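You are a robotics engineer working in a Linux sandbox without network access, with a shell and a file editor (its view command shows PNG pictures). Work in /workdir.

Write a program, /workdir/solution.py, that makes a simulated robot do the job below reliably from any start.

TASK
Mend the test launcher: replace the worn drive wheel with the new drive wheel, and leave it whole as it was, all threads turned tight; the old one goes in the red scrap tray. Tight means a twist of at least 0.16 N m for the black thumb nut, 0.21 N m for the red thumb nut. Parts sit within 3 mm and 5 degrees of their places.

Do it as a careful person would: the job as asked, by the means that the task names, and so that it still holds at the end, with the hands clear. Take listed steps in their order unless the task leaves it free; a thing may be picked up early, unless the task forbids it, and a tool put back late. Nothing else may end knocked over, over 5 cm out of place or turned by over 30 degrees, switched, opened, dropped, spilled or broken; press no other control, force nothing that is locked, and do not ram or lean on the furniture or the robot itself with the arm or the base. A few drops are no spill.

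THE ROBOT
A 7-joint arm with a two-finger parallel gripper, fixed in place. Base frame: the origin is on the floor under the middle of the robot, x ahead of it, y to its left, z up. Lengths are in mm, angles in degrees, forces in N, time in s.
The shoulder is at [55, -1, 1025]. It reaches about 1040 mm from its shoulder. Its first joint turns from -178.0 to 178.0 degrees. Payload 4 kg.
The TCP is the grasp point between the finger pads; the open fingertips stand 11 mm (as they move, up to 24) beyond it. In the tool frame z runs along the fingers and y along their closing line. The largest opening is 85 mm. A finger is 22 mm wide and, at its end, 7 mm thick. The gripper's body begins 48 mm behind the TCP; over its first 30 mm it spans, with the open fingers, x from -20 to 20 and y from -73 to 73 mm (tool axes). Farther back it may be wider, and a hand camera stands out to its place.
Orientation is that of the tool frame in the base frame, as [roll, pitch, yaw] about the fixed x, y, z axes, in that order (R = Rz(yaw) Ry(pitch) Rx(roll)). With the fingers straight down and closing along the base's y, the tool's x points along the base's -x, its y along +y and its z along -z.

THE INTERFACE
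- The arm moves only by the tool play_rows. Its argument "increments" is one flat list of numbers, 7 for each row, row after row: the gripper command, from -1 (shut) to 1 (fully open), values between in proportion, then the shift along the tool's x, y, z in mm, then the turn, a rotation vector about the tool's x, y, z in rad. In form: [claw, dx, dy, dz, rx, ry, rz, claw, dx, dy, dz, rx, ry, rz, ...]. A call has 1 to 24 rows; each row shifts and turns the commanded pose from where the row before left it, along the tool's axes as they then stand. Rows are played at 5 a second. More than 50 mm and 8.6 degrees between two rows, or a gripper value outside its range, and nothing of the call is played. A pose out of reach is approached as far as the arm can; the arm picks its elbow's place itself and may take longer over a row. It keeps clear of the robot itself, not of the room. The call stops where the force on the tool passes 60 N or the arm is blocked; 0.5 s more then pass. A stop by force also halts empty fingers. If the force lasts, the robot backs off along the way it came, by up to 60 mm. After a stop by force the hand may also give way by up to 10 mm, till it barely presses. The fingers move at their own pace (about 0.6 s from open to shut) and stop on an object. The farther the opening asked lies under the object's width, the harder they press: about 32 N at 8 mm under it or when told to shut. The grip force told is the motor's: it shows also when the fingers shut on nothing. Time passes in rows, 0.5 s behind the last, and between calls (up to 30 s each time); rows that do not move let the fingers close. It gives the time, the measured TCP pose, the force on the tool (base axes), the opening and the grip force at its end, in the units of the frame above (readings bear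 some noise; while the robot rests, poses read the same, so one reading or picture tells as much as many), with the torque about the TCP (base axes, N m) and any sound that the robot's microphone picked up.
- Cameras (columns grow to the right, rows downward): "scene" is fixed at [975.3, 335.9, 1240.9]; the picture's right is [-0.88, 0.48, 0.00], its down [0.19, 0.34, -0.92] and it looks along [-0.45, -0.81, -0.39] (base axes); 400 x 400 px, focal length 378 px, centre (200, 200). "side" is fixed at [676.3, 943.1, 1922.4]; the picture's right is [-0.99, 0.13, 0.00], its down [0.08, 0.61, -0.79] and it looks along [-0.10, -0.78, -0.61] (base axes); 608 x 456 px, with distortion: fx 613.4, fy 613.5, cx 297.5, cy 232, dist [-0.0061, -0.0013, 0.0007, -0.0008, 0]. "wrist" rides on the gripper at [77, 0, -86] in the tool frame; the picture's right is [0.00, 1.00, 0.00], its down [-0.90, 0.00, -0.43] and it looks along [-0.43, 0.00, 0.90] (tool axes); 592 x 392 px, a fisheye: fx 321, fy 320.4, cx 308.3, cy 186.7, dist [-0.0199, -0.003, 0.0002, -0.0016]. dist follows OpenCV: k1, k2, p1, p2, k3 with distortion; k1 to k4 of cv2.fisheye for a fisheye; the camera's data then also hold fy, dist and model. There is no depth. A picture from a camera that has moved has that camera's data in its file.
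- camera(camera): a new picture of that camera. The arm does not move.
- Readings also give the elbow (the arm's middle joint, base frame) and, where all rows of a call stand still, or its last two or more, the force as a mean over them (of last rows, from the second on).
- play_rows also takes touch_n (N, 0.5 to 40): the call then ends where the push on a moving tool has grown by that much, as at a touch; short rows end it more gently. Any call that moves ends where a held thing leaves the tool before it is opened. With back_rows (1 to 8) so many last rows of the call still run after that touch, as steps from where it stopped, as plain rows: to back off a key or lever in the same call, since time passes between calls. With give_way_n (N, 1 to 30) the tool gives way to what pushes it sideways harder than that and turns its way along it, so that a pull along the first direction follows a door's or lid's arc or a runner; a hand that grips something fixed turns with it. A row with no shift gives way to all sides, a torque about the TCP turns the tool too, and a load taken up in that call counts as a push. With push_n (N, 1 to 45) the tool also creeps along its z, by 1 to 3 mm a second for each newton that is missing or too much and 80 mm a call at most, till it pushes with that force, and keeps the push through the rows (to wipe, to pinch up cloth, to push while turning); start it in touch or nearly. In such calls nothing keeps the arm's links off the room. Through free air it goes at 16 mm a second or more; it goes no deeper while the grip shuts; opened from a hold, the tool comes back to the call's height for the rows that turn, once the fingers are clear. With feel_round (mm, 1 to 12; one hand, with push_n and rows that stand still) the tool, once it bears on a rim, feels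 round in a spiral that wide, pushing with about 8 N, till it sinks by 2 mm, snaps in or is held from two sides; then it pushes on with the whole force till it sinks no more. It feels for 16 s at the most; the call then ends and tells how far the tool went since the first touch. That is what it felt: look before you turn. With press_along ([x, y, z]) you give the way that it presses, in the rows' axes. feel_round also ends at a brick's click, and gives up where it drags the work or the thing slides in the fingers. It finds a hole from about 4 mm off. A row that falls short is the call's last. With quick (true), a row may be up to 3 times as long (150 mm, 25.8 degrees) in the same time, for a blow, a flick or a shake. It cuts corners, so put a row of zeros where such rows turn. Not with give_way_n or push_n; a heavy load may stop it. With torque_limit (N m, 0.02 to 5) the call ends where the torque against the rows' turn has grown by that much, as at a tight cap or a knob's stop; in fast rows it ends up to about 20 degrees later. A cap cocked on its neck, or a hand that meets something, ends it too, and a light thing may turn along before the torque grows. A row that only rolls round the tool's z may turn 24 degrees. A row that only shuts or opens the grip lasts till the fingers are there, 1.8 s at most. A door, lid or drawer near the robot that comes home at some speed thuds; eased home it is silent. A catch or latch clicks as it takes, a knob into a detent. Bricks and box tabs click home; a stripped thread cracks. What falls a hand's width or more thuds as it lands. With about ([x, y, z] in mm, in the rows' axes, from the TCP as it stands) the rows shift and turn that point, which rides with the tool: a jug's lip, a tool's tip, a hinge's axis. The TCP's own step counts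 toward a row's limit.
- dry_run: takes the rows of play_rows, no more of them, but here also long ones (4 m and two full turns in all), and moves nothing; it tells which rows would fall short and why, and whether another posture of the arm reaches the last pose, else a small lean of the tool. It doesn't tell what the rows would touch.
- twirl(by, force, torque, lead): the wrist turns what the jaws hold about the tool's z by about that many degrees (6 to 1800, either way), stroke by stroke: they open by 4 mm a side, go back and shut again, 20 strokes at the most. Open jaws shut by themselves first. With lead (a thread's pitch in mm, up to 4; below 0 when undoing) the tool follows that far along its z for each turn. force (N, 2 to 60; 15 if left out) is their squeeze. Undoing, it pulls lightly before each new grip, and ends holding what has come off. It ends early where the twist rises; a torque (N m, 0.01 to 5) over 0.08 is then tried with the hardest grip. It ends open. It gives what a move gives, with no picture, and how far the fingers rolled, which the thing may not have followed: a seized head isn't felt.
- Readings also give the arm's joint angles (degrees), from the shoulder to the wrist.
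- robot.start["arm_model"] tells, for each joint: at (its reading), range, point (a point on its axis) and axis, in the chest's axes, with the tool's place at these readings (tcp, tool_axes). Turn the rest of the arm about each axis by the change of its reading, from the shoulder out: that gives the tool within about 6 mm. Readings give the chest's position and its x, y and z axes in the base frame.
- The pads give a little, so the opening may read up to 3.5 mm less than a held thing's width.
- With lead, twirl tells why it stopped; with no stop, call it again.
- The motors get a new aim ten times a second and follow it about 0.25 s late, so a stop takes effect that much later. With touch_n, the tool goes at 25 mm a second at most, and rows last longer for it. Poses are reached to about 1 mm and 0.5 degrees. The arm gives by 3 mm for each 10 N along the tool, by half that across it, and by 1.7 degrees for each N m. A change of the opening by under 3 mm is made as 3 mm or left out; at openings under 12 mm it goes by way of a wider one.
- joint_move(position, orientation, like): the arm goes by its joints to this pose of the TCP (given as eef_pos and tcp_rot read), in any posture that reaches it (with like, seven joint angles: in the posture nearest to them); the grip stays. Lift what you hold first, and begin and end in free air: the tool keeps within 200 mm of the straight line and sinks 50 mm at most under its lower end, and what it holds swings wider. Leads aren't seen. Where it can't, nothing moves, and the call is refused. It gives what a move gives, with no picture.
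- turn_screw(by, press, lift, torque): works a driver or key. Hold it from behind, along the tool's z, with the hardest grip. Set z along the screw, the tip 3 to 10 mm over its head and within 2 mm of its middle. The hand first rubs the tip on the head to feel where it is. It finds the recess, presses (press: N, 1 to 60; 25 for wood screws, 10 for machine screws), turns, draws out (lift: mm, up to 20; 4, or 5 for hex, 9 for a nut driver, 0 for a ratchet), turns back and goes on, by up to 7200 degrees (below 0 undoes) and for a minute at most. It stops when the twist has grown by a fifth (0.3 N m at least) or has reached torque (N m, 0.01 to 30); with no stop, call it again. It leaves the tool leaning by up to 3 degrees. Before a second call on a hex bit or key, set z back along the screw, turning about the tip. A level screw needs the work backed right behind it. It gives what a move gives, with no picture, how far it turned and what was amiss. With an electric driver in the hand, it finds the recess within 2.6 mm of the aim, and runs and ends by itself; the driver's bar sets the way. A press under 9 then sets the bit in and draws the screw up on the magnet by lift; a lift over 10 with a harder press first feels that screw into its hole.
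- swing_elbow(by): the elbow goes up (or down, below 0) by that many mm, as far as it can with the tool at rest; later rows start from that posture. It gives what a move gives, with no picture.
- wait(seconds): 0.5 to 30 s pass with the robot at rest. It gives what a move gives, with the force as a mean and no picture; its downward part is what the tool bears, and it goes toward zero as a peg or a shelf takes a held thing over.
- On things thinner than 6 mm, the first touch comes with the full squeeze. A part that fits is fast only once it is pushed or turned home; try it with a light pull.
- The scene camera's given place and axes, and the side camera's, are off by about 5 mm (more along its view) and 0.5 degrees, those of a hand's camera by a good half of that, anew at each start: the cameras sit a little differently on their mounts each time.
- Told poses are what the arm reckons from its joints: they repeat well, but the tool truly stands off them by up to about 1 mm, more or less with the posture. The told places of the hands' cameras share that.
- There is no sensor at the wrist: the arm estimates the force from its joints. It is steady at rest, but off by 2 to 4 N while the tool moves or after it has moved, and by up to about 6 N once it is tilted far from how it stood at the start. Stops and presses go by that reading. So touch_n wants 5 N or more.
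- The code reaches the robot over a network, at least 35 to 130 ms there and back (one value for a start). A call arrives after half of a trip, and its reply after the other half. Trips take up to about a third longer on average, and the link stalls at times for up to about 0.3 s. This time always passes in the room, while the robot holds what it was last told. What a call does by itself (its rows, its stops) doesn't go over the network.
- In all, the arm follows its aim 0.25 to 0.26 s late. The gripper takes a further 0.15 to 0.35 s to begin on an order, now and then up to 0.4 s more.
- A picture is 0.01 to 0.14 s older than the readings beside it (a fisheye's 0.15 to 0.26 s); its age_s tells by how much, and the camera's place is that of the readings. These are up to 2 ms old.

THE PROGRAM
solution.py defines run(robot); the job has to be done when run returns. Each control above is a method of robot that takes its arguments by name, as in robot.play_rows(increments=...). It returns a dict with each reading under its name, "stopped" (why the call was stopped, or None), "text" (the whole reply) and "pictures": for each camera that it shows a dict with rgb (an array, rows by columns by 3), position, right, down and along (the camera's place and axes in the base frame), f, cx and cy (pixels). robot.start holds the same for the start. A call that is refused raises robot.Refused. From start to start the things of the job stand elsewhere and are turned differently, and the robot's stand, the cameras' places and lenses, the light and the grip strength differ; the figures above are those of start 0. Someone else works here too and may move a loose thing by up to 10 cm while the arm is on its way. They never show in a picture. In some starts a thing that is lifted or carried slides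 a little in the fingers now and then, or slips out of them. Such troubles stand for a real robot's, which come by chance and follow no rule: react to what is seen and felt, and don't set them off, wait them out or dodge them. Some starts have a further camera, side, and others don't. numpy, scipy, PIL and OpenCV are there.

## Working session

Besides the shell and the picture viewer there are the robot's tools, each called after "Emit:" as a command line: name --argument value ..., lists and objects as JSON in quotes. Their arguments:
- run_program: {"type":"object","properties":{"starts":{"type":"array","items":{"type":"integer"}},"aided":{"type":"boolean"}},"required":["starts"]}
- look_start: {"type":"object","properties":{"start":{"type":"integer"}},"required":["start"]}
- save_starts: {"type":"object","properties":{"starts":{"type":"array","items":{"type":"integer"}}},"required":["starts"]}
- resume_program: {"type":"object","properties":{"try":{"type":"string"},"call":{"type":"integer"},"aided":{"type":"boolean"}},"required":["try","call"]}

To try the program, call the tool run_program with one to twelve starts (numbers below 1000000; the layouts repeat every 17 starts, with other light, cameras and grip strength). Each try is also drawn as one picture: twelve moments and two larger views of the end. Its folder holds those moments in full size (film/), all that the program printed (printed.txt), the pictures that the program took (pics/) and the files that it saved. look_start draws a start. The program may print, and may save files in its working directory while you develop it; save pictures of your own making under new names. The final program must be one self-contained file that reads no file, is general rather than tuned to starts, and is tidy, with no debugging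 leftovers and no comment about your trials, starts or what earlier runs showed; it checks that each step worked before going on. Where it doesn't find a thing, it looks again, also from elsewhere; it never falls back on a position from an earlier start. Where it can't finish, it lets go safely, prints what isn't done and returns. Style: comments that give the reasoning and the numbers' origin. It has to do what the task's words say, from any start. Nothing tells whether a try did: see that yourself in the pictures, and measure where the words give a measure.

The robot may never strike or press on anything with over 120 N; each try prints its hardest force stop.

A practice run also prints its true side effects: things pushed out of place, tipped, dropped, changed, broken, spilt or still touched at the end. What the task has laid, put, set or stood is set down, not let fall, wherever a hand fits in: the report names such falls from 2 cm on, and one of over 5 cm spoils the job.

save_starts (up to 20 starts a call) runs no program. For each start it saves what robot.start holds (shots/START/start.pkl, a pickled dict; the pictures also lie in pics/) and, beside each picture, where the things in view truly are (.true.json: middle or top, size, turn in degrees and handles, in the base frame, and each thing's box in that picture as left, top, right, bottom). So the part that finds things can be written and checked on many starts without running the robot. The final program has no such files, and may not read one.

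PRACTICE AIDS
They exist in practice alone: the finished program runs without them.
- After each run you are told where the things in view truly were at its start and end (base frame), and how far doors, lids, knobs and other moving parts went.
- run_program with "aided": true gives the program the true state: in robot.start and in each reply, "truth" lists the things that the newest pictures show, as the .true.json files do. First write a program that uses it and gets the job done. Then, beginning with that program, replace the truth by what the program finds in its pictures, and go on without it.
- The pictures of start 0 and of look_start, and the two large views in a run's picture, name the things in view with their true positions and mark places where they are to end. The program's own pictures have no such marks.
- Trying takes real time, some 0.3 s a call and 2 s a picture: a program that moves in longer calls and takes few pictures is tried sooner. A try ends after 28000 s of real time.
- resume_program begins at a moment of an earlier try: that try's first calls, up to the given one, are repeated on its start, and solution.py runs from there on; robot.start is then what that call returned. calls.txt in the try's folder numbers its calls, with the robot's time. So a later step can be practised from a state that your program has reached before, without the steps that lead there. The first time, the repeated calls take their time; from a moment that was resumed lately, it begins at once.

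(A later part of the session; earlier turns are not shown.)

Emit:
run_program --starts '[140,141,142,143,144,145,146,147,148,149,150,151]'

```text
start 140: the program ran to its end; ended at 1158 s after 579 calls; force stops 0; side effects: none; picture: runs/039_start140/film.png
truly, at the start (base frame, mm): wheel guard middle [452.0, -382.0, 860.0], turned -135.0 degrees; drive wheel middle [481.0, -353.0, 814.0], turned -135.0 degrees; drive wheel middle [380.0, -584.0, 751.0], turned -139.0 degrees; black thumb nut middle [481.0, -353.0, 833.0], turned -135.0 degrees; red thumb nut middle [523.0, -311.0, 863.0], turned -135.0 degrees; black thumb nut middle [423.0, -411.0, 833.0], turned -135.0 degrees; red thumb nut middle [382.0, -453.0, 863.0], turned -135.0 degrees; worn drive wheel middle [423.0, -411.0, 814.0], turned -135.0 degrees; red scrap tray top [587.0, -177.0, 743.0], turned -135.0 degrees
truly, at the end (base frame, mm): wheel guard middle [453.0, -382.0, 860.0], turned -135.0 degrees; drive wheel middle [481.0, -353.0, 814.0], turned -135.0 degrees; drive wheel middle [423.0, -411.0, 814.0], turned -138.0 degrees; black thumb nut middle [481.0, -353.0, 833.0], turned -135.0 degrees; red thumb nut middle [523.0, -311.0, 863.0], turned 140.0 degrees; black thumb nut middle [423.0, -411.0, 833.0], turned -172.0 degrees; red thumb nut middle [382.0, -453.0, 863.0], turned -162.0 degrees; worn drive wheel middle [588.0, -177.0, 755.0], turned -165.0 degrees; red scrap tray top [587.0, -177.0, 743.0], turned -135.0 degrees; leaflet middle [591.0, -601.0, 873.0], turned -130.0 degrees
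Step: find the launcher, the new wheel and the tray.
Step: take off the red nuts and the guard.
Step: take the worn wheel off and put it in the tray.
Step: fit the new wheel and tighten the black nuts.
Step: fit the guard and tighten the red nuts.
Done: the launcher is whole and tight with its new wheel; the worn one is in the tray.

start 141: the program ran to its end; ended at 1203 s after 616 calls; force stops 0; side effects: none; picture: runs/039_start141/film.png
truly, at the start (base frame, mm): wheel guard middle [594.0, -382.0, 860.0], turned -135.0 degrees; drive wheel middle [623.0, -353.0, 814.0], turned -135.0 degrees; drive wheel middle [404.0, -522.0, 751.0], turned -166.0 degrees; red thumb nut middle [665.0, -311.0, 863.0], turned -135.0 degrees; red thumb nut middle [523.0, -453.0, 863.0], turned -135.0 degrees; worn drive wheel middle [565.0, -411.0, 814.0], turned -135.0 degrees; red scrap tray top [728.0, -251.0, 745.0], turned -25.0 degrees
truly, at the end (base frame, mm): wheel guard middle [593.0, -382.0, 860.0], turned -135.0 degrees; drive wheel middle [623.0, -353.0, 814.0], turned -135.0 degrees; drive wheel middle [565.0, -411.0, 814.0], turned -177.0 degrees; red thumb nut middle [665.0, -311.0, 863.0], turned -176.0 degrees; red thumb nut middle [523.0, -453.0, 863.0], turned 147.0 degrees; worn drive wheel middle [729.0, -250.0, 757.0], turned -45.0 degrees; red scrap tray top [728.0, -251.0, 745.0], turned -25.0 degrees; scrap tray middle [728.0, -251.0, 757.0], turned -25.0 degrees; leaflet middle [894.0, -496.0, 873.0], turned -129.0 degrees
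Step: find the launcher, the new wheel and the tray.
Step: take off the red nuts and the guard.
Step: take the worn wheel off and put it in the tray.
Step: fit the new wheel and tighten the black nuts.
Trying again: the new wheel has shifted in the fingers.
Step: fit the guard and tighten the red nuts.
Done: the launcher is whole and tight with its new wheel; the worn one is in the tray.

start 142: the program ran to its end; ended at 1299 s after 657 calls; force stops 0; side effects: none; picture: runs/039_start142/film.png
truly, at the start (base frame, mm): wheel guard middle [452.0, -311.0, 860.0], turned -135.0 degrees; drive wheel middle [481.0, -282.0, 814.0], turned -135.0 degrees; drive wheel middle [231.0, -505.0, 751.0], turned -148.0 degrees; red thumb nut middle [523.0, -241.0, 863.0], turned -135.0 degrees; red thumb nut middle [382.0, -382.0, 863.0], turned -135.0 degrees; worn drive wheel middle [423.0, -340.0, 814.0], turned -135.0 degrees; red scrap tray top [587.0, -106.0, 743.0], turned -135.0 degrees; leaflet middle [669.0, -467.0, 873.0], turned -145.0 degrees
truly, at the end (base frame, mm): wheel guard middle [452.0, -312.0, 860.0], turned -135.0 degrees; drive wheel middle [481.0, -282.0, 814.0], turned -135.0 degrees; drive wheel middle [423.0, -340.0, 814.0], turned 169.0 degrees; red thumb nut middle [523.0, -241.0, 863.0], turned 170.0 degrees; red thumb nut middle [382.0, -382.0, 863.0], turned -153.0 degrees; worn drive wheel middle [587.0, -106.0, 755.0], turned -165.0 degrees; red scrap tray top [587.0, -106.0, 743.0], turned -135.0 degrees; leaflet middle [669.0, -467.0, 873.0], turned -145.0 degrees
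Step: find the launcher, the new wheel and the tray.
Step: take off the red nuts and the guard.
Trying again: the part slipped out.
Step: take the worn wheel off and put it in the tray.
Step: fit the new wheel and tighten the black nuts.
Trying again: stopped in row 2: the held thing left the tool; the commanded pose is now the measured one.
Trying again: the new wheel has shifted in the fingers.
Step: fit the guard and tighten the red nuts.
Done: the launcher is whole and tight with its new wheel; the worn one is in the tray.

start 143: the program ran to its end; ended at 1167 s after 568 calls; force stops 0; side effects: none; picture: runs/039_start143/film.png
truly, at the start (base frame, mm): wheel guard middle [523.0, -453.0, 860.0], turned -135.0 degrees; drive wheel middle [552.0, -424.0, 814.0], turned -135.0 degrees; drive wheel middle [379.0, -578.0, 751.0], turned 176.0 degrees; black thumb nut middle [552.0, -424.0, 833.0], turned -135.0 degrees; red thumb nut middle [594.0, -382.0, 863.0], turned -135.0 degrees; black thumb nut middle [494.0, -482.0, 833.0], turned -135.0 degrees; red thumb nut middle [452.0, -523.0, 863.0], turned -135.0 degrees; worn drive wheel middle [494.0, -482.0, 814.0], turned -135.0 degrees; red scrap tray top [658.0, -248.0, 743.0], turned -135.0 degrees; scrap tray middle [658.0, -248.0, 755.0], turned -135.0 degrees
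truly, at the end (base frame, mm): wheel guard middle [523.0, -453.0, 860.0], turned -135.0 degrees; drive wheel middle [552.0, -424.0, 814.0], turned -135.0 degrees; drive wheel middle [494.0, -482.0, 814.0], turned -170.0 degrees; black thumb nut middle [552.0, -424.0, 833.0], turned -135.0 degrees; red thumb nut middle [594.0, -382.0, 863.0], turned -126.0 degrees; black thumb nut middle [494.0, -482.0, 833.0], turned -116.0 degrees; red thumb nut middle [452.0, -523.0, 863.0], turned -152.0 degrees; worn drive wheel middle [658.0, -247.0, 755.0], turned 165.0 degrees; red scrap tray top [658.0, -248.0, 743.0], turned -135.0 degrees; leaflet middle [681.0, -556.0, 873.0], turned -131.0 degrees; scrap tray middle [658.0, -248.0, 755.0], turned -135.0 degrees
Step: find the launcher, the new wheel and the tray.
Step: take off the red nuts and the guard.
Step: take the worn wheel off and put it in the tray.
Step: fit the new wheel and tighten the black nuts.
Step: fit the guard and tighten the red nuts.
Done: the launcher is whole and tight with its new wheel; the worn one is in the tray.

start 144: the program ran to its end; ended at 1233 s after 610 calls; force stops 0; side effects: none; picture: runs/039_start144/film.png
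truly, at the start (base frame, mm): wheel guard middle [488.0, -347.0, 860.0], turned -135.0 degrees; drive wheel middle [517.0, -318.0, 814.0], turned -135.0 degrees; drive wheel middle [307.0, -411.0, 751.0], turned -8.0 degrees; black thumb nut middle [517.0, -318.0, 833.0], turned -135.0 degrees; red thumb nut middle [559.0, -276.0, 863.0], turned -135.0 degrees; black thumb nut middle [459.0, -376.0, 833.0], turned -135.0 degrees; red thumb nut middle [417.0, -417.0, 863.0], turned -135.0 degrees; worn drive wheel middle [459.0, -376.0, 814.0], turned -135.0 degrees; red scrap tray top [622.0, -142.0, 743.0], turned -135.0 degrees
truly, at the end (base frame, mm): wheel guard middle [488.0, -346.0, 860.0], turned -135.0 degrees; drive wheel middle [517.0, -318.0, 814.0], turned -135.0 degrees; drive wheel middle [459.0, -375.0, 814.0], turned 112.0 degrees; black thumb nut middle [517.0, -318.0, 833.0], turned -135.0 degrees; red thumb nut middle [559.0, -276.0, 863.0], turned 180.0 degrees; black thumb nut middle [459.0, -376.0, 833.0], turned -63.0 degrees; red thumb nut middle [417.0, -417.0, 863.0], turned -120.0 degrees; worn drive wheel middle [623.0, -142.0, 755.0], turned 105.0 degrees; red scrap tray top [622.0, -142.0, 743.0], turned -135.0 degrees; leaflet middle [730.0, -426.0, 873.0], turned -156.0 degrees
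Step: find the launcher, the new wheel and the tray.
Step: take off the red nuts and the guard.
Step: take the worn wheel off and put it in the tray.
Step: fit the new wheel and tighten the black nuts.
Trying again: the jaws did not shut on the black nut.
Step: fit the guard and tighten the red nuts.
Done: the launcher is whole and tight with its new wheel; the worn one is in the tray.

start 145: the program ran to its end; ended at 1211 s after 597 calls; force stops 0; side effects: none; picture: runs/039_start145/film.png
truly, at the start (base frame, mm): wheel guard middle [382.0, -453.0, 860.0], turned -135.0 degrees; drive wheel middle [411.0, -424.0, 814.0], turned -135.0 degrees; drive wheel middle [420.0, -547.0, 751.0], turned 108.0 degrees; black thumb nut middle [411.0, -424.0, 833.0], turned -135.0 degrees; red thumb nut middle [452.0, -382.0, 863.0], turned -135.0 degrees; black thumb nut middle [353.0, -482.0, 833.0], turned -135.0 degrees; red thumb nut middle [311.0, -523.0, 863.0], turned -135.0 degrees; worn drive wheel middle [353.0, -482.0, 814.0], turned -135.0 degrees; red scrap tray top [516.0, -248.0, 743.0], turned -135.0 degrees; scrap tray middle [516.0, -248.0, 755.0], turned -135.0 degrees; used cork middle [653.0, -98.0, 753.0], turned 15.0 degrees; used frame middle [678.0, -91.0, 757.0], turned 15.0 degrees; used frame middle [724.0, -5.0, 757.0], turned -150.0 degrees
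truly, at the end (base frame, mm): wheel guard middle [382.0, -453.0, 860.0], turned -135.0 degrees; drive wheel middle [411.0, -424.0, 814.0], turned -135.0 degrees; drive wheel middle [352.0, -482.0, 814.0], turned 63.0 degrees; black thumb nut middle [411.0, -424.0, 833.0], turned -135.0 degrees; red thumb nut middle [452.0, -382.0, 863.0], turned -158.0 degrees; black thumb nut middle [353.0, -482.0, 833.0], turned -99.0 degrees; red thumb nut middle [311.0, -523.0, 863.0], turned -168.0 degrees; worn drive wheel middle [514.0, -247.0, 755.0], turned 135.0 degrees; red scrap tray top [516.0, -248.0, 743.0], turned -135.0 degrees; leaflet middle [514.0, -746.0, 873.0], turned -129.0 degrees
Step: find the launcher, the new wheel and the tray.
Step: take off the red nuts and the guard.
Step: take the worn wheel off and put it in the tray.
Step: fit the new wheel and tighten the black nuts.
Step: fit the guard and tighten the red nuts.
Done: the launcher is whole and tight with its new wheel; the worn one is in the tray.

start 146: the program ran to its end; ended at 1235 s after 599 calls; force stops 0; side effects: none; picture: runs/039_start146/film.png
truly, at the start (base frame, mm): wheel guard middle [453.0, -382.0, 860.0], turned -135.0 degrees; drive wheel middle [482.0, -353.0, 814.0], turned -135.0 degrees; drive wheel middle [262.0, -421.0, 751.0], turned -177.0 degrees; black thumb nut middle [482.0, -353.0, 833.0], turned -135.0 degrees; red thumb nut middle [523.0, -311.0, 863.0], turned -135.0 degrees; black thumb nut middle [424.0, -411.0, 833.0], turned -135.0 degrees; red thumb nut middle [382.0, -453.0, 863.0], turned -135.0 degrees; worn drive wheel middle [424.0, -411.0, 814.0], turned -135.0 degrees; red scrap tray top [587.0, -177.0,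 743.0], turned -135.0 degrees
truly, at the end (base frame, mm): wheel guard middle [453.0, -382.0, 860.0], turned -135.0 degrees; drive wheel middle [482.0, -353.0, 814.0], turned -135.0 degrees; drive wheel middle [423.0, -411.0, 814.0], turned -147.0 degrees; black thumb nut middle [482.0, -353.0, 833.0], turned -135.0 degrees; red thumb nut middle [523.0, -311.0, 863.0], turned 179.0 degrees; black thumb nut middle [424.0, -411.0, 833.0], turned -113.0 degrees; red thumb nut middle [382.0, -453.0, 863.0], turned 166.0 degrees; worn drive wheel middle [586.0, -175.0, 755.0], turned 150.0 degrees; red scrap tray top [587.0, -177.0, 743.0], turned -135.0 degrees; leaflet middle [596.0, -647.0, 873.0], turned -152.0 degrees
Step: find the launcher, the new wheel and the tray.
Step: take off the red nuts and the guard.
Step: take the worn wheel off and put it in the tray.
Step: fit the new wheel and tighten the black nuts.
Step: fit the guard and tighten the red nuts.
Trying again: stopped in row 2: the held thing left the tool; the commanded pose is now the measured one.
Done: the launcher is whole and tight with its new wheel; the worn one is in the tray.

start 147: the program ran to its end; ended at 1203 s after 600 calls; force stops 0; side effects: none; picture: runs/039_start147/film.png
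truly, at the start (base frame, mm): wheel guard middle [523.0, -453.0, 860.0], turned -135.0 degrees; drive wheel middle [552.0, -424.0, 814.0], turned -135.0 degrees; drive wheel middle [357.0, -475.0, 751.0], turned 130.0 degrees; black thumb nut middle [552.0, -424.0, 833.0], turned -135.0 degrees; red thumb nut middle [594.0, -382.0, 863.0], turned -135.0 degrees; black thumb nut middle [494.0, -482.0, 833.0], turned -135.0 degrees; red thumb nut middle [452.0, -523.0, 863.0], turned -135.0 degrees; worn drive wheel middle [494.0, -482.0, 814.0], turned -135.0 degrees; red scrap tray top [658.0, -248.0, 743.0], turned -135.0 degrees
truly, at the end (base frame, mm): wheel guard middle [523.0, -451.0, 860.0], turned -135.0 degrees; drive wheel middle [552.0, -424.0, 814.0], turned -135.0 degrees; drive wheel middle [494.0, -481.0, 814.0], turned 130.0 degrees; red thumb nut middle [594.0, -382.0, 863.0], turned 131.0 degrees; red thumb nut middle [452.0, -523.0, 863.0], turned 136.0 degrees; worn drive wheel middle [659.0, -248.0, 755.0], turned 180.0 degrees; red scrap tray top [658.0, -248.0, 743.0], turned -135.0 degrees; leaflet middle [635.0, -747.0, 873.0], turned -153.0 degrees; scrap tray middle [658.0, -248.0, 755.0], turned -135.0 degrees
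Step: find the launcher, the new wheel and the tray.
Step: take off the red nuts and the guard.
Step: take the worn wheel off and put it in the tray.
Step: fit the new wheel and tighten the black nuts.
Step: fit the guard and tighten the red nuts.
Done: the launcher is whole and tight with its new wheel; the worn one is in the tray.

start 148: the program ran to its end; ended at 1208 s after 587 calls; force stops 0; side effects: none; picture: runs/039_start148/film.png
truly, at the start (base frame, mm): wheel guard middle [417.0, -488.0, 860.0], turned -135.0 degrees; drive wheel middle [446.0, -459.0, 814.0], turned -135.0 degrees; drive wheel middle [568.0, -467.0, 751.0], turned -156.0 degrees; black thumb nut middle [446.0, -459.0, 833.0], turned -135.0 degrees; red thumb nut middle [488.0, -417.0, 863.0], turned -135.0 degrees; black thumb nut middle [388.0, -517.0, 833.0], turned -135.0 degrees; red thumb nut middle [346.0, -559.0, 863.0], turned -135.0 degrees; worn drive wheel middle [388.0, -517.0, 814.0], turned -135.0 degrees; red scrap tray top [552.0, -283.0, 743.0], turned -135.0 degrees
truly, at the end (base frame, mm): wheel guard middle [418.0, -488.0, 860.0], turned -135.0 degrees; drive wheel middle [446.0, -459.0, 814.0], turned -135.0 degrees; drive wheel middle [388.0, -517.0, 814.0], turned -156.0 degrees; black thumb nut middle [446.0, -459.0, 833.0], turned -135.0 degrees; red thumb nut middle [488.0, -417.0, 863.0], turned 158.0 degrees; black thumb nut middle [388.0, -517.0, 833.0], turned -99.0 degrees; red thumb nut middle [346.0, -559.0, 863.0], turned 164.0 degrees; worn drive wheel middle [550.0, -282.0, 755.0], turned 135.0 degrees; red scrap tray top [552.0, -283.0, 743.0], turned -135.0 degrees; leaflet middle [661.0, -668.0,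 873.0], turned -130.0 degrees
Step: find the launcher, the new wheel and the tray.
Step: take off the red nuts and the guard.
Step: take the worn wheel off and put it in the tray.
Step: fit the new wheel and tighten the black nuts.
Step: fit the guard and tighten the red nuts.
Done: the launcher is whole and tight with its new wheel; the worn one is in the tray.

start 149: the program ran to its end; ended at 1175 s after 580 calls; force stops 0; side effects: none; picture: runs/039_start149/film.png
truly, at the start (base frame, mm): wheel guard middle [417.0, -417.0, 860.0], turned -135.0 degrees; drive wheel middle [446.0, -388.0, 814.0], turned -135.0 degrees; drive wheel middle [497.0, -469.0, 751.0], turned -40.0 degrees; black thumb nut middle [446.0, -388.0, 833.0], turned -135.0 degrees; red thumb nut middle [488.0, -347.0, 863.0], turned -135.0 degrees; black thumb nut middle [388.0, -446.0, 833.0], turned -135.0 degrees; red thumb nut middle [346.0, -488.0, 863.0], turned -135.0 degrees; worn drive wheel middle [388.0, -446.0, 814.0], turned -135.0 degrees; red scrap tray top [551.0, -212.0, 743.0], turned -135.0 degrees; scrap tray middle [551.0, -212.0, 755.0], turned -135.0 degrees; used cork middle [688.0, -62.0, 753.0], turned 15.0 degrees; used frame middle [714.0, -56.0, 757.0], turned 15.0 degrees
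truly, at the end (base frame, mm): wheel guard middle [416.0, -418.0, 860.0], turned -135.0 degrees; drive wheel middle [446.0, -388.0, 814.0], turned -135.0 degrees; drive wheel middle [388.0, -446.0, 814.0], turned -10.0 degrees; black thumb nut middle [446.0, -388.0, 833.0], turned -135.0 degrees; red thumb nut middle [488.0, -347.0, 863.0], turned -177.0 degrees; black thumb nut middle [388.0, -446.0, 833.0], turned -52.0 degrees; red thumb nut middle [346.0, -488.0, 863.0], turned -165.0 degrees; worn drive wheel middle [552.0, -213.0, 755.0], turned 135.0 degrees; red scrap tray top [552.0, -212.0, 743.0], turned -135.0 degrees; leaflet middle [654.0, -583.0, 873.0], turned -127.0 degrees
Step: find the launcher, the new wheel and the tray.
Step: take off the red nuts and the guard.
Step: take the worn wheel off and put it in the tray.
Step: fit the new wheel and tighten the black nuts.
Step: fit the guard and tighten the red nuts.
Done: the launcher is whole and tight with its new wheel; the worn one is in the tray.

start 150: the program ran to its end; ended at 1188 s after 604 calls; force stops 0; side effects: none; picture: runs/039_start150/film.png
truly, at the start (base frame, mm): wheel guard middle [488.0, -346.0, 860.0], turned -135.0 degrees; drive wheel middle [517.0, -317.0, 814.0], turned -135.0 degrees; drive wheel middle [460.0, -232.0, 751.0], turned 133.0 degrees; black thumb nut middle [517.0, -317.0, 833.0], turned -135.0 degrees; red thumb nut middle [559.0, -276.0, 863.0], turned -135.0 degrees; black thumb nut middle [459.0, -375.0, 833.0], turned -135.0 degrees; red thumb nut middle [417.0, -417.0, 863.0], turned -135.0 degrees; worn drive wheel middle [459.0, -375.0, 814.0], turned -135.0 degrees; red scrap tray top [639.0, -222.0,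 743.0], turned -82.0 degrees
truly, at the end (base frame, mm): wheel guard middle [489.0, -346.0, 860.0], turned -135.0 degrees; drive wheel middle [517.0, -317.0, 814.0], turned -135.0 degrees; drive wheel middle [459.0, -375.0, 814.0], turned 178.0 degrees; black thumb nut middle [517.0, -317.0, 833.0], turned -135.0 degrees; red thumb nut middle [559.0, -276.0, 863.0], turned -176.0 degrees; black thumb nut middle [459.0, -375.0, 833.0], turned -129.0 degrees; red thumb nut middle [417.0, -417.0, 863.0], turned -11.0 degrees; worn drive wheel middle [639.0, -220.0, 755.0], turned -150.0 degrees; red scrap tray top [639.0, -222.0, 743.0], turned -82.0 degrees; leaflet middle [713.0, -539.0, 873.0], turned -124.0 degrees; scrap tray middle [639.0, -222.0, 755.0], turned -82.0 degrees
Step: find the launcher, the new wheel and the tray.
Step: take off the red nuts and the guard.
Step: take the worn wheel off and put it in the tray.
Step: fit the new wheel and tighten the black nuts.
Step: fit the guard and tighten the red nuts.
Done: the launcher is whole and tight with its new wheel; the worn one is in the tray.

start 151: the program ran to its end; ended at 1184 s after 583 calls; force stops 0; side effects: none; picture: runs/039_start151/film.png
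truly, at the start (base frame, mm): wheel guard middle [452.0, -382.0, 860.0], turned -135.0 degrees; drive wheel middle [481.0, -353.0, 814.0], turned -135.0 degrees; drive wheel middle [145.0, -535.0, 751.0], turned -95.0 degrees; red thumb nut middle [523.0, -311.0, 863.0], turned -135.0 degrees; red thumb nut middle [382.0, -453.0, 863.0], turned -135.0 degrees; worn drive wheel middle [423.0, -411.0, 814.0], turned -135.0 degrees; red scrap tray top [587.0, -177.0, 743.0], turned -135.0 degrees
truly, at the end (base frame, mm): wheel guard middle [452.0, -382.0, 860.0], turned -135.0 degrees; drive wheel middle [481.0, -353.0, 814.0], turned -135.0 degrees; drive wheel middle [423.0, -411.0, 814.0], turned -141.0 degrees; red thumb nut middle [523.0, -311.0, 863.0], turned -179.0 degrees; red thumb nut middle [382.0, -453.0, 863.0], turned -149.0 degrees; worn drive wheel middle [589.0, -178.0, 755.0], turned 180.0 degrees; red scrap tray top [588.0, -177.0, 743.0], turned -135.0 degrees; leaflet middle [744.0, -523.0, 873.0], turned -146.0 degrees
Step: find the launcher, the new wheel and the tray.
Step: take off the red nuts and the guard.
Step: take the worn wheel off and put it in the tray.
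Step: fit the new wheel and tighten the black nuts.
Step: fit the guard and tighten the red nuts.
Done: the launcher is whole and tight with its new wheel; the worn one is in the tray.
```

```bash
cd /workdir; ls runs/039_start142/film; python3 -c "
from PIL import Image
import glob
print(Image.open('runs/039_start142/film.png').size,[Image.open(f).size for f in sorted(glob.glob('runs/039_start142/film/*'))][-3:])"; cat runs/039_start142/printed.txt | head -3
```

```text
00_0s.png
01_38s.png
02_89s.png
03_137s.png
04_200s.png
05_317s.png
06_446s.png
07_684s.png
08_801s.png
09_937s.png
10_1158s.png
11_1299s.png
(1280, 1000) [(640, 400), (640, 400), (640, 400)]
Step: find the launcher, the new wheel and the tray.
Step: take off the red nuts and the guard.
Trying again: the part slipped out.
```

View /workdir/runs/039_start142/film.png

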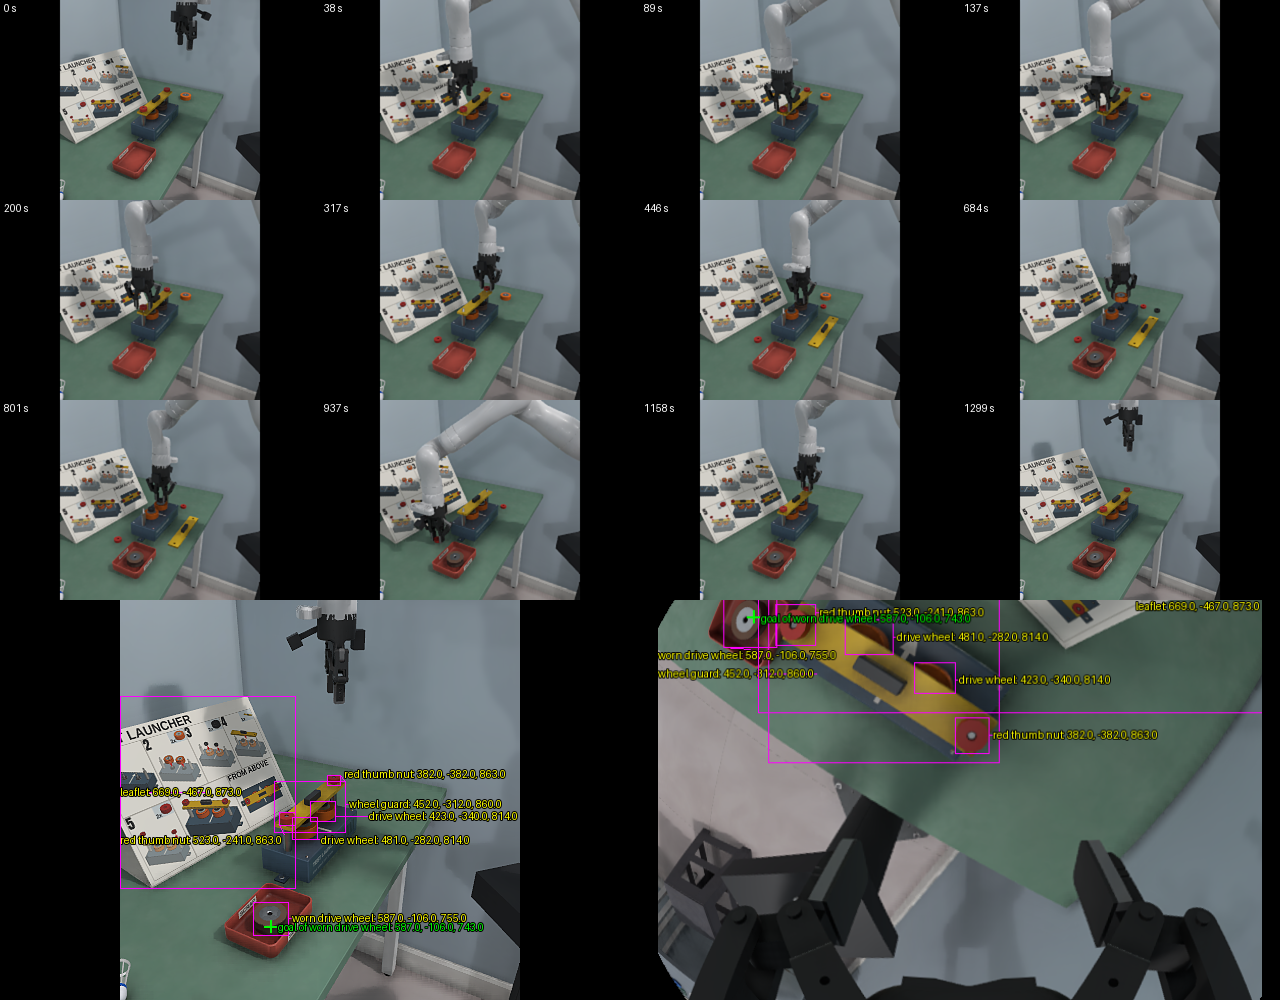

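```bash
cd /workdir && cmp solution.py v/final_039.py && wc solution.py && ls runs | tail -15
```

```text
 1507  9073 72866 solution.py
038_start133
038_start134
038_start135
039_start140
039_start141
039_start142
039_start143
039_start144
039_start145
039_start146
039_start147
039_start148
039_start149
039_start150
039_start151
```

```bash
cd /workdir && sed -n 1,420p solution.py
```

```text
"""Mend the test launcher: swap its worn drive wheel for the new one.

The red nuts, the guard and the worn wheel's black nut come off and wait on the
table. The worn wheel is set down in the scrap tray, the new one goes onto its
shaft, and the other parts go back on in reverse order and are turned tight.

Lengths are in mm, angles in degrees, places in the base frame. The parts' sizes
were measured on the parts; every place is found anew with the cameras.
"""
import contextlib
import copy
import itertools
from dataclasses import dataclass, replace

import cv2
import numpy as np
from scipy.optimize import least_squares
from scipy.spatial.transform import Rotation

UP = np.array([0.0, 0.0, 1.0])


class Unfinished(Exception):
    """The job cannot go on."""


class Setback(Unfinished):
    """A step went wrong in a way that a fresh look and a fresh grip may cure."""


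def turned(yaw):
    return Rotation.from_euler("z", yaw, degrees=True).as_matrix()


def wrap(angle, period=360.0):
    return (angle + period / 2) % period - period / 2


def apart(a, b):
    """Distance in plan."""
    return np.linalg.norm(np.asarray(a)[..., :2] - np.asarray(b)[..., :2], axis=-1)


def at_level(point, level):
    return np.array([point[0], point[1], level], float)


def plan_grid(middle, reach, cell):
    steps = np.arange(-int(reach / cell), int(reach / cell) + 1) * cell
    x, y = np.meshgrid(steps, steps)
    return np.dstack([x, y, 0 * x]) + middle


# ------------------------------------------------------------------ the parts

@dataclass(frozen=True)
class Shape:
    """A level, rounded rectangle, placed from the middle of a part's top face."""
    length: float
    width: float
    corner: float = 0.0
    along: float = 0.0
    rise: float = 0.0
    arched: bool = False  # the back of a lying cylinder: it falls away to both sides

    @property
    def size(self):
        return max(self.length, self.width)

    def distance(self, points):
        """Distance in plan from the outline, below 0 inside."""
        a = np.abs(points[..., 0] - self.along) - self.length / 2 + self.corner
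        b = np.abs(points[..., 1]) - self.width / 2 + self.corner
        outside = np.hypot(np.maximum(a, 0), np.maximum(b, 0))
        return outside + np.minimum(np.maximum(a, b), 0) - self.corner

    def outline(self):
        """Points along the outline and the outward direction at each."""
        half = np.array([self.length, self.width, 0]) / 2 - [self.corner, self.corner, 0]
        points, normals = [], []
        if self.corner:
            normals = [turned(a)[:, 0] for a in np.arange(5, 360, 10)]
            points = [np.sign(n) * half + self.corner * n for n in normals]
        for axis, side in itertools.product((0, 1), (-1, 1)):
            normal, count = side * np.eye(3)[axis], int(half[1 - axis] / 2)
            for k in (np.arange(count) + 0.5) * 2 / max(count, 1) - 1:
                points.append(normal * (half + self.corner) + k * half * np.eye(3)[1 - axis])
                normals.append(normal)
        points, radius = np.array(points) + [self.along, 0, self.rise], self.width / 2
        if self.arched:
            points[:, 2] += np.sqrt(np.maximum(radius**2 - points[:, 1]**2, 0)) - radius
        return points, np.array(normals)


def disc(diameter, along=0.0, rise=0.0):
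    return Shape(diameter, diameter, diameter / 2, along, rise)


@dataclass(frozen=True)
class Kind:
    colour: str
    face: Shape          # the top face
    marks: tuple         # bores, hub or handle: outlines of other colours on it
    height: float        # from the foot to the top face
    girth: float = 0.0   # width between the fingers
    gape: float = 0.0    # opening on the way in
    bite: float = 0.0    # how far the fingertips reach below the top face
    waist: float = 0.0   # from the foot to the middle of a round body
    threaded: bool = False

    @property
    def round(self):
        return self.face.length == self.face.width

    @property
    def pinned(self):
        """Its look on the launcher, where the studs fill the guard's holes."""
        return replace(self, marks=self.marks[:1])

    @property
    def crown(self):
        """How far the part stands above its top face."""
        return max([0.0] + [mark.rise for mark in self.marks])


# The launcher: x runs along it from its middle, heights count from the table.
STUD_X, SHAFT_X = 100.0, 41.0
STUD_TOP, SHAFT_TOP = 129.0, 97.0
WHEEL_TOP, BLACK_NUT_TOP, GUARD_TOP, RED_NUT_TOP = 85.0, 100.0, 116.0, 131.0
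DECK = Kind(None, Shape(230, 110), (), 55.0)
TABS = Kind(None, Shape(274, 24), (), 5.0)
POST = Kind(None, disc(14), (), STUD_TOP)
SHAFT = Kind(None, disc(12), (), SHAFT_TOP)
PITCH = 1.25  # M8, right-handed
THREAD = 7.8  # a loose nut rests this far above its seat: 6.0 to 6.4 turns

# The bites leave the fingertips 3 to 5 mm above what the part stands on.
RED_NUT = Kind("red", disc(29.6), (disc(8.6),), 15.0, 29.6, 39.0, 12.0, 10.0, threaded=True)
BLACK_NUT = replace(RED_NUT, colour="black")
COLLAR, COLLAR_HEIGHT = 16.5, 5.0  # a nut stands on a collar with a brass face
WHEEL = Kind("orange", disc(58), (disc(36),), 22.0, 58.0, 70.0, 16.5, 11.0)
WORN_WHEEL = replace(WHEEL, colour="brown")
GUARD = Kind("yellow", Shape(228, 42),
             (Shape(49, 13, rise=16.0), disc(9.4, -STUD_X), disc(9.4, STUD_X)),
             8.0, 14.0, 40.0, -3.0)
TRAY = Kind("red", Shape(130, 100, 11), (), 30.0)
TRAY_WALL, TRAY_FLOOR = 5.0, 4.0
# The guard as it looks while the red nuts hold it down: the launcher's signature.
CLOSED_GUARD = Kind("yellow", GUARD.face,
                    (GUARD.marks[0], disc(29.6, -STUD_X, 15.0), disc(29.6, STUD_X, 15.0)), 8.0)


def lies(kind):
    """The ways that a part may come to rest. A quarter turn leads from each to the next."""
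    if not kind.round:
        return [kind]
    body, radius = kind.height - COLLAR_HEIGHT * kind.threaded, kind.girth / 2
    on_edge = replace(kind, face=Shape(body, kind.girth, arched=True), marks=(),
                      height=kind.girth, bite=radius + 7, waist=radius)
    if not kind.threaded:
        return [on_edge, kind]
    collar_up = tuple(replace(mark, rise=COLLAR_HEIGHT) for mark in (disc(COLLAR), *kind.marks))
    collar_back = Shape(COLLAR_HEIGHT, COLLAR, 0, -kind.height / 2, COLLAR / 2 - radius, arched=True)
    return [replace(kind, marks=collar_up, height=body, bite=body - 3, waist=body / 2),
            replace(on_edge, marks=(collar_back,)), kind]


@dataclass(eq=False)
class Part:
    name: str
    kind: Kind              # as it lies now
    top: np.ndarray = None  # middle of the top face; None while it is not known
    yaw: float = 0.0

    def __post_init__(self):
        self.upright = self.kind

    def distance(self, points, shape=None):
        return (shape or self.kind.face).distance((points - self.top) @ turned(self.yaw))

    def hull(self, margin=0.0):
        """Points round the part's top and foot, and across its underside."""
        points, normals = self.kind.face.outline()
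        rim, foot = points * [1, 1, 0] + margin * normals, self.kind.height * UP
        return self.top + np.vstack([rim, rim - foot, rim / 2 - foot]) @ turned(self.yaw).T


# --------------------------------------------------------------------- seeing

TABLE_GREEN = np.float32([0.365, 0.45, 0.39])  # in a picture that shows the steel hubs grey


@dataclass
class Sighting:
    top: np.ndarray
    yaw: float
    edges: float   # how clearly the weakest of its outlines shows, 0 to 1
    colour: float  # share of the face that has the right colour

    @property
    def sure(self):
        """Good colour makes up for faint edges (black in shade), and the reverse (glare)."""
        return self.edges > 0.22 and self.edges + self.colour / 2 > 0.66


class View:
    """A picture with its camera. mount corrects the camera's told place and axes."""

    def __init__(self, picture, mount=np.zeros(6)):
        self.picture = picture
        self.focal = np.array([picture["f"], picture.get("fy", picture["f"])], float)
        self.middle = np.array([picture["cx"], picture["cy"]], float)
        self.dist = np.array(picture.get("dist", np.zeros(4)), float)
        self.remount(mount)
        rgb = cv2.GaussianBlur(np.asarray(picture["rgb"], np.float32) / 255, (0, 0), 0.7)
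        # The root lifts the shadows, where a black nut's bore would else hardly show.
        self.lab = cv2.cvtColor(rgb**0.6, cv2.COLOR_RGB2Lab)
        # The table's green is the same everywhere, so it tells this picture's cast and exposure.
        table = rgb[self.classify(rgb)["green"] > 0]
        if len(table) > 2000:
            rgb = rgb * TABLE_GREEN / np.median(table, axis=0)
        self.colours = self.classify(rgb)
        self.open = np.ones(rgb.shape[:2], np.float32)

    @staticmethod
    def classify(rgb):
        """Masks by hue and saturation, which shade and exposure change least."""
        hue, sat, value = cv2.split(cv2.cvtColor(rgb, cv2.COLOR_RGB2HSV))
        hue = wrap(hue - 120) + 120
        # Near black, grain makes up hue and saturation. So the dull green of the table is told
        # from a shaded black nut by its excess of green: about 0.11 against 0.01.
        excess = rgb @ np.float32([-1, 2, -1]) / (rgb.sum(axis=2) + 0.08)
        masks = {
            "red": (hue > -20) & (hue < 13) & (sat > 0.28),
            "scarlet": (hue > -20) & (hue < 3.6) & (sat > 0.28),  # the nuts' hue is 2, the tray's 5
            "orange": (hue > 13) & (hue < 35) & (sat > 0.55),
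            "brown": (hue > 5) & (hue < 40) & (sat > 0.15) & (sat < 0.55),
            "yellow": (hue > 35) & (hue < 60) & (sat > 0.4),
            "green": (hue > 85) & (hue < 178) & (excess > 0.045),
            "black": (excess < 0.06) & (sat * value < 0.13 * value + 0.012) & (value < 0.4),
        }
        return {name: mask.astype(np.float32) for name, mask in masks.items()}

    def remount(self, mount):
        told = np.array([self.picture[k] for k in ("right", "down", "along")], float).T
        self.origin = np.array(self.picture["position"], float) + told @ mount[:3]
        self.axes = told @ Rotation.from_rotvec(mount[3:]).as_matrix()

    def project(self, points):
        q = (np.asarray(points, float) - self.origin) @ self.axes
        off, k = np.hypot(q[..., 0], q[..., 1]) + 1e-9, self.dist
        # Past 1.3 rad off the axis nothing is in a picture, and the lens models fold back.
        t = np.minimum(np.arctan2(off, q[..., 2]), 1.3)
        if self.picture.get("model") == "fisheye":
            radius = t * (1 + k[0] * t**2 + k[1] * t**4 + k[2] * t**6 + k[3] * t**8)
        else:
            t = np.minimum(np.tan(t), 1.2)
            radius = t * (1 + k[0] * t**2 + k[1] * t**4)
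        return self.middle + self.focal * q[..., :2] * (radius / off)[..., None]

    def sample(self, image, points):
        """The image at a two-dimensional array of points; 0 outside the picture."""
        return cv2.remap(image, self.project(points).astype(np.float32), None, cv2.INTER_LINEAR)

    def less(self, bodies):
        """The same view, with these convex bodies and what they hide left out."""
        view = copy.copy(self)
        view.open = self.open.copy()
        for points in bodies:
            hull = cv2.convexHull(np.round(self.project(points)).astype(np.int32))
            cv2.fillConvexPoly(view.open, hull, 0.0)
            cv2.polylines(view.open, [hull], True, 0.0, 3)
        return view

    def painted(self, colour, mask):
        """The same view, with another mask for a colour."""
        view = copy.copy(self)
        view.colours = {**self.colours, colour: mask}
        return view

    def search(self, kind, near, reach, most=4):
        """Rough matches at near's level, best first, as (score, top, yaw).

        The score is how much more of the kind's colour lies on its face than in a
        band round it. Both must be half in view at least.
        """
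        cell, band = min(kind.face.size / 12, 6.0), min(kind.face.size / 4, 14.0)
        half = np.hypot(kind.face.length, kind.face.width) / 2 + band
        ground = plan_grid(near, reach + half, cell)
        seen = self.sample(self.open, ground)
        tinted = self.sample(self.colours[kind.colour], ground) * seen

        def share(region):
            kernel = region.astype(np.float32) / region.sum()
            in_view = cv2.filter2D(seen, -1, kernel)
            return np.where(in_view > 0.5, cv2.filter2D(tinted, -1, kernel) / (in_view + 1e-6), np.nan)

        scores, yaws = [], [0.0] if kind.round else np.arange(0.0, 180.0, 6.0)
        for yaw in yaws:
            local = plan_grid(np.zeros(3), half, cell) @ turned(yaw)
            edge = kind.face.distance(local)
            face = np.all([edge < 0] + [mark.distance(local) > 0 for mark in kind.marks], axis=0)
            scores.append(np.nan_to_num(share(face) - share((edge > 0) & (edge < band))))
        score, found = np.max(scores, axis=0) * (apart(ground, near) <= reach), []
        while len(found) < most and score.max() > 0.25:
            i, j = np.unravel_index(score.argmax(), score.shape)
            found.append((score[i, j], ground[i, j], yaws[np.argmax([s[i, j] for s in scores])]))
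            score[apart(ground, ground[i, j]) < 0.6 * kind.face.width] = 0
        return found

    def edges(self, kind, tops, axes, gap):
        """How clearly each outline of the kind shows, for each of many poses.

        Colours are compared gap mm to both sides of the outline, less their change
        along it. The measure levels off, so that one harsh shadow cannot outweigh
        a whole faint rim. Outlines that are mostly hidden give nan.
        """
        strengths = []
        for shape in (kind.face, *kind.marks):
            points, normals = (np.einsum("kij,nj->kni", axes, a) for a in shape.outline())
            points = points + tops[:, None]
            across, along = (
                np.linalg.norm(self.sample(self.lab, points + gap * way)
                               - self.sample(self.lab, points - gap * way), axis=-1)
                for way in (normals, np.cross(axes[:, None, :, 2], normals)))
            step = np.maximum(across - along, 0)
            seen = self.sample(self.open, points + gap * normals)
            mean = (seen * step / (step + 8)).sum(1) / (seen.sum(1) + 1e-6)
            strengths.append(np.where(seen.mean(1) > 0.25, mean, np.nan))
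        return np.array(strengths)

    def fit(self, kind, top, yaw=0.0, span=6.0, depth=0.0):
        """Move the kind's outlines onto the picture's edges, on ever finer grids.

        span is how far off top may be in plan, depth how far along the line of sight.
        """
        pixel = np.linalg.norm(top - self.origin) / self.focal[0]
        sight = (top - self.origin) / abs(top[2] - self.origin[2])
        lever = np.radians(kind.face.size / 2)
        step = span / 4
        for wide in (4, 2, 1, 1, 1, 1):
            line, few = np.arange(-wide, wide + 1) * step, np.arange(-1, 2) * step
            x, y, z, spin = np.array(list(itertools.product(
                line, line, few * 3 * depth / span if depth else [0.0],
                [0.0] if kind.round else few * 1.5 / lever))).T
            tops = top + np.c_[x, y, 0 * x] + z[:, None] * sight
            axes = Rotation.from_euler("z", (yaw + spin)[:, None], degrees=True).as_matrix()
            strengths = self.edges(kind, tops, axes, max(0.8 * step, 1.2 * pixel))
            best = np.argmax(np.nansum(strengths, axis=0))
            top, yaw, step = tops[best], yaw + spin[best], step * 0.55
        clear = strengths[:, best]
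        weakest = 0.0 if np.isnan(clear[0]) else np.nanmin(clear)
        return Sighting(top, yaw, weakest, self.tint(kind, top, yaw))

    def share(self, colour, top, yaw, local):
        """How many of these points about a part, as far as they are in view, have the colour."""
        points = (top + local @ turned(yaw).T)[None]
        seen = self.sample(self.open, points)
        return (self.sample(self.colours[colour], points) * seen).sum() / (seen.sum() + 1e-6)

    def tint(self, kind, top, yaw=0.0):
        local = plan_grid(np.zeros(3), kind.face.size / 2, kind.face.width / 20)
        face = np.all([kind.face.distance(local) < -1]
                      + [mark.distance(local) > 1 for mark in kind.marks], axis=0)
        return self.share(kind.colour, top, yaw, local[face])

    def table_round(self, kind, top, yaw):
        """How much of what surrounds a part is bare table."""
        points, normals = kind.face.outline()
        return self.share("green", top, yaw, points + 7 * normals - kind.height / 2 * UP)

    def find(self, kind, near, reach):
        """The best sure sighting of a kind of part at near's level, if there is one."""
        fits = [self.fit(kind, top, yaw + turn, 8.0)
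                for _, top, yaw in self.search(kind, near, reach, 2)
                for turn in ((0, 180) if kind.face.arched else (0,))]
        # A part on its edge is a plain rectangle, which many things half resemble.
        fits = [seen for seen in fits if seen.sure and seen.edges > 0.36 * kind.face.arched]
        return max(fits, key=lambda seen: seen.edges, default=None)

    def launchers(self, levels):
        """Rough matches of the closed guard at any of these levels, best first."""
        found = []
        for level in levels:
            ahead = self.axes[:, 2] * (level - self.origin[2]) / self.axes[2, 2]
            found += self.search(CLOSED_GUARD, self.origin + ahead, 500.0, 2)
        return sorted(found, key=lambda match: -match[0])


# -------------------------------------------------------------------- the arm

SHOULDER = np.array([60.0, 0.0, 1025.0])  # on the first joint's axis (arm_model)
UPPER_ARM, FOREARM = 420.8, 314.3         # from joint to joint (arm_model)
CAMERA = np.array([77.0, 0.0, -86.0])     # in the tool frame
WRIST_BACK = 309.5   # from the TCP to the wrist's bending joint (arm_model)
WRIST_REACH = 727.0  # the stretched arm's 735 mm, less a margin
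WRIST_BEND = 110.0   # that joint's 117 degrees, less a margin
SWING = 135.0        # the yaw keeps this near to the arm's bearing: clear of the last joint's stops
LOOK_DOWN = 25.0     # the lean at which the hand camera looks straight down
STROKE = 180.0       # in rows of 12 degrees: faster rolls set the elbow swinging
NUT_CLEAR = 42.0     # the opening at which the fingers turn freely round a nut
TIPPING = (-40.0, 50.0)  # the leans of a quarter turn; at either the hand stays 15 mm over the table


def tool_axes(yaw, lean=0.0):
    """Fingers down, the camera toward yaw; lean tips the fingers toward the camera's side."""
    return turned(yaw) @ Rotation.from_euler("XY", [180, lean], degrees=True).as_matrix()


def bearing(point):
    return np.degrees(np.arctan2(point[1] - SHOULDER[1], point[0] - SHOULDER[0]))


def resting(yaw):
    """A place along yaw, as high and as near to the robot as the hand is at rest."""
    return at_level(SHOULDER + 400 * turned(yaw)[:, 0], 1110)


def unwound(yaw, point):
    """The same yaw, within half a turn of the arm's bearing at the point."""
```

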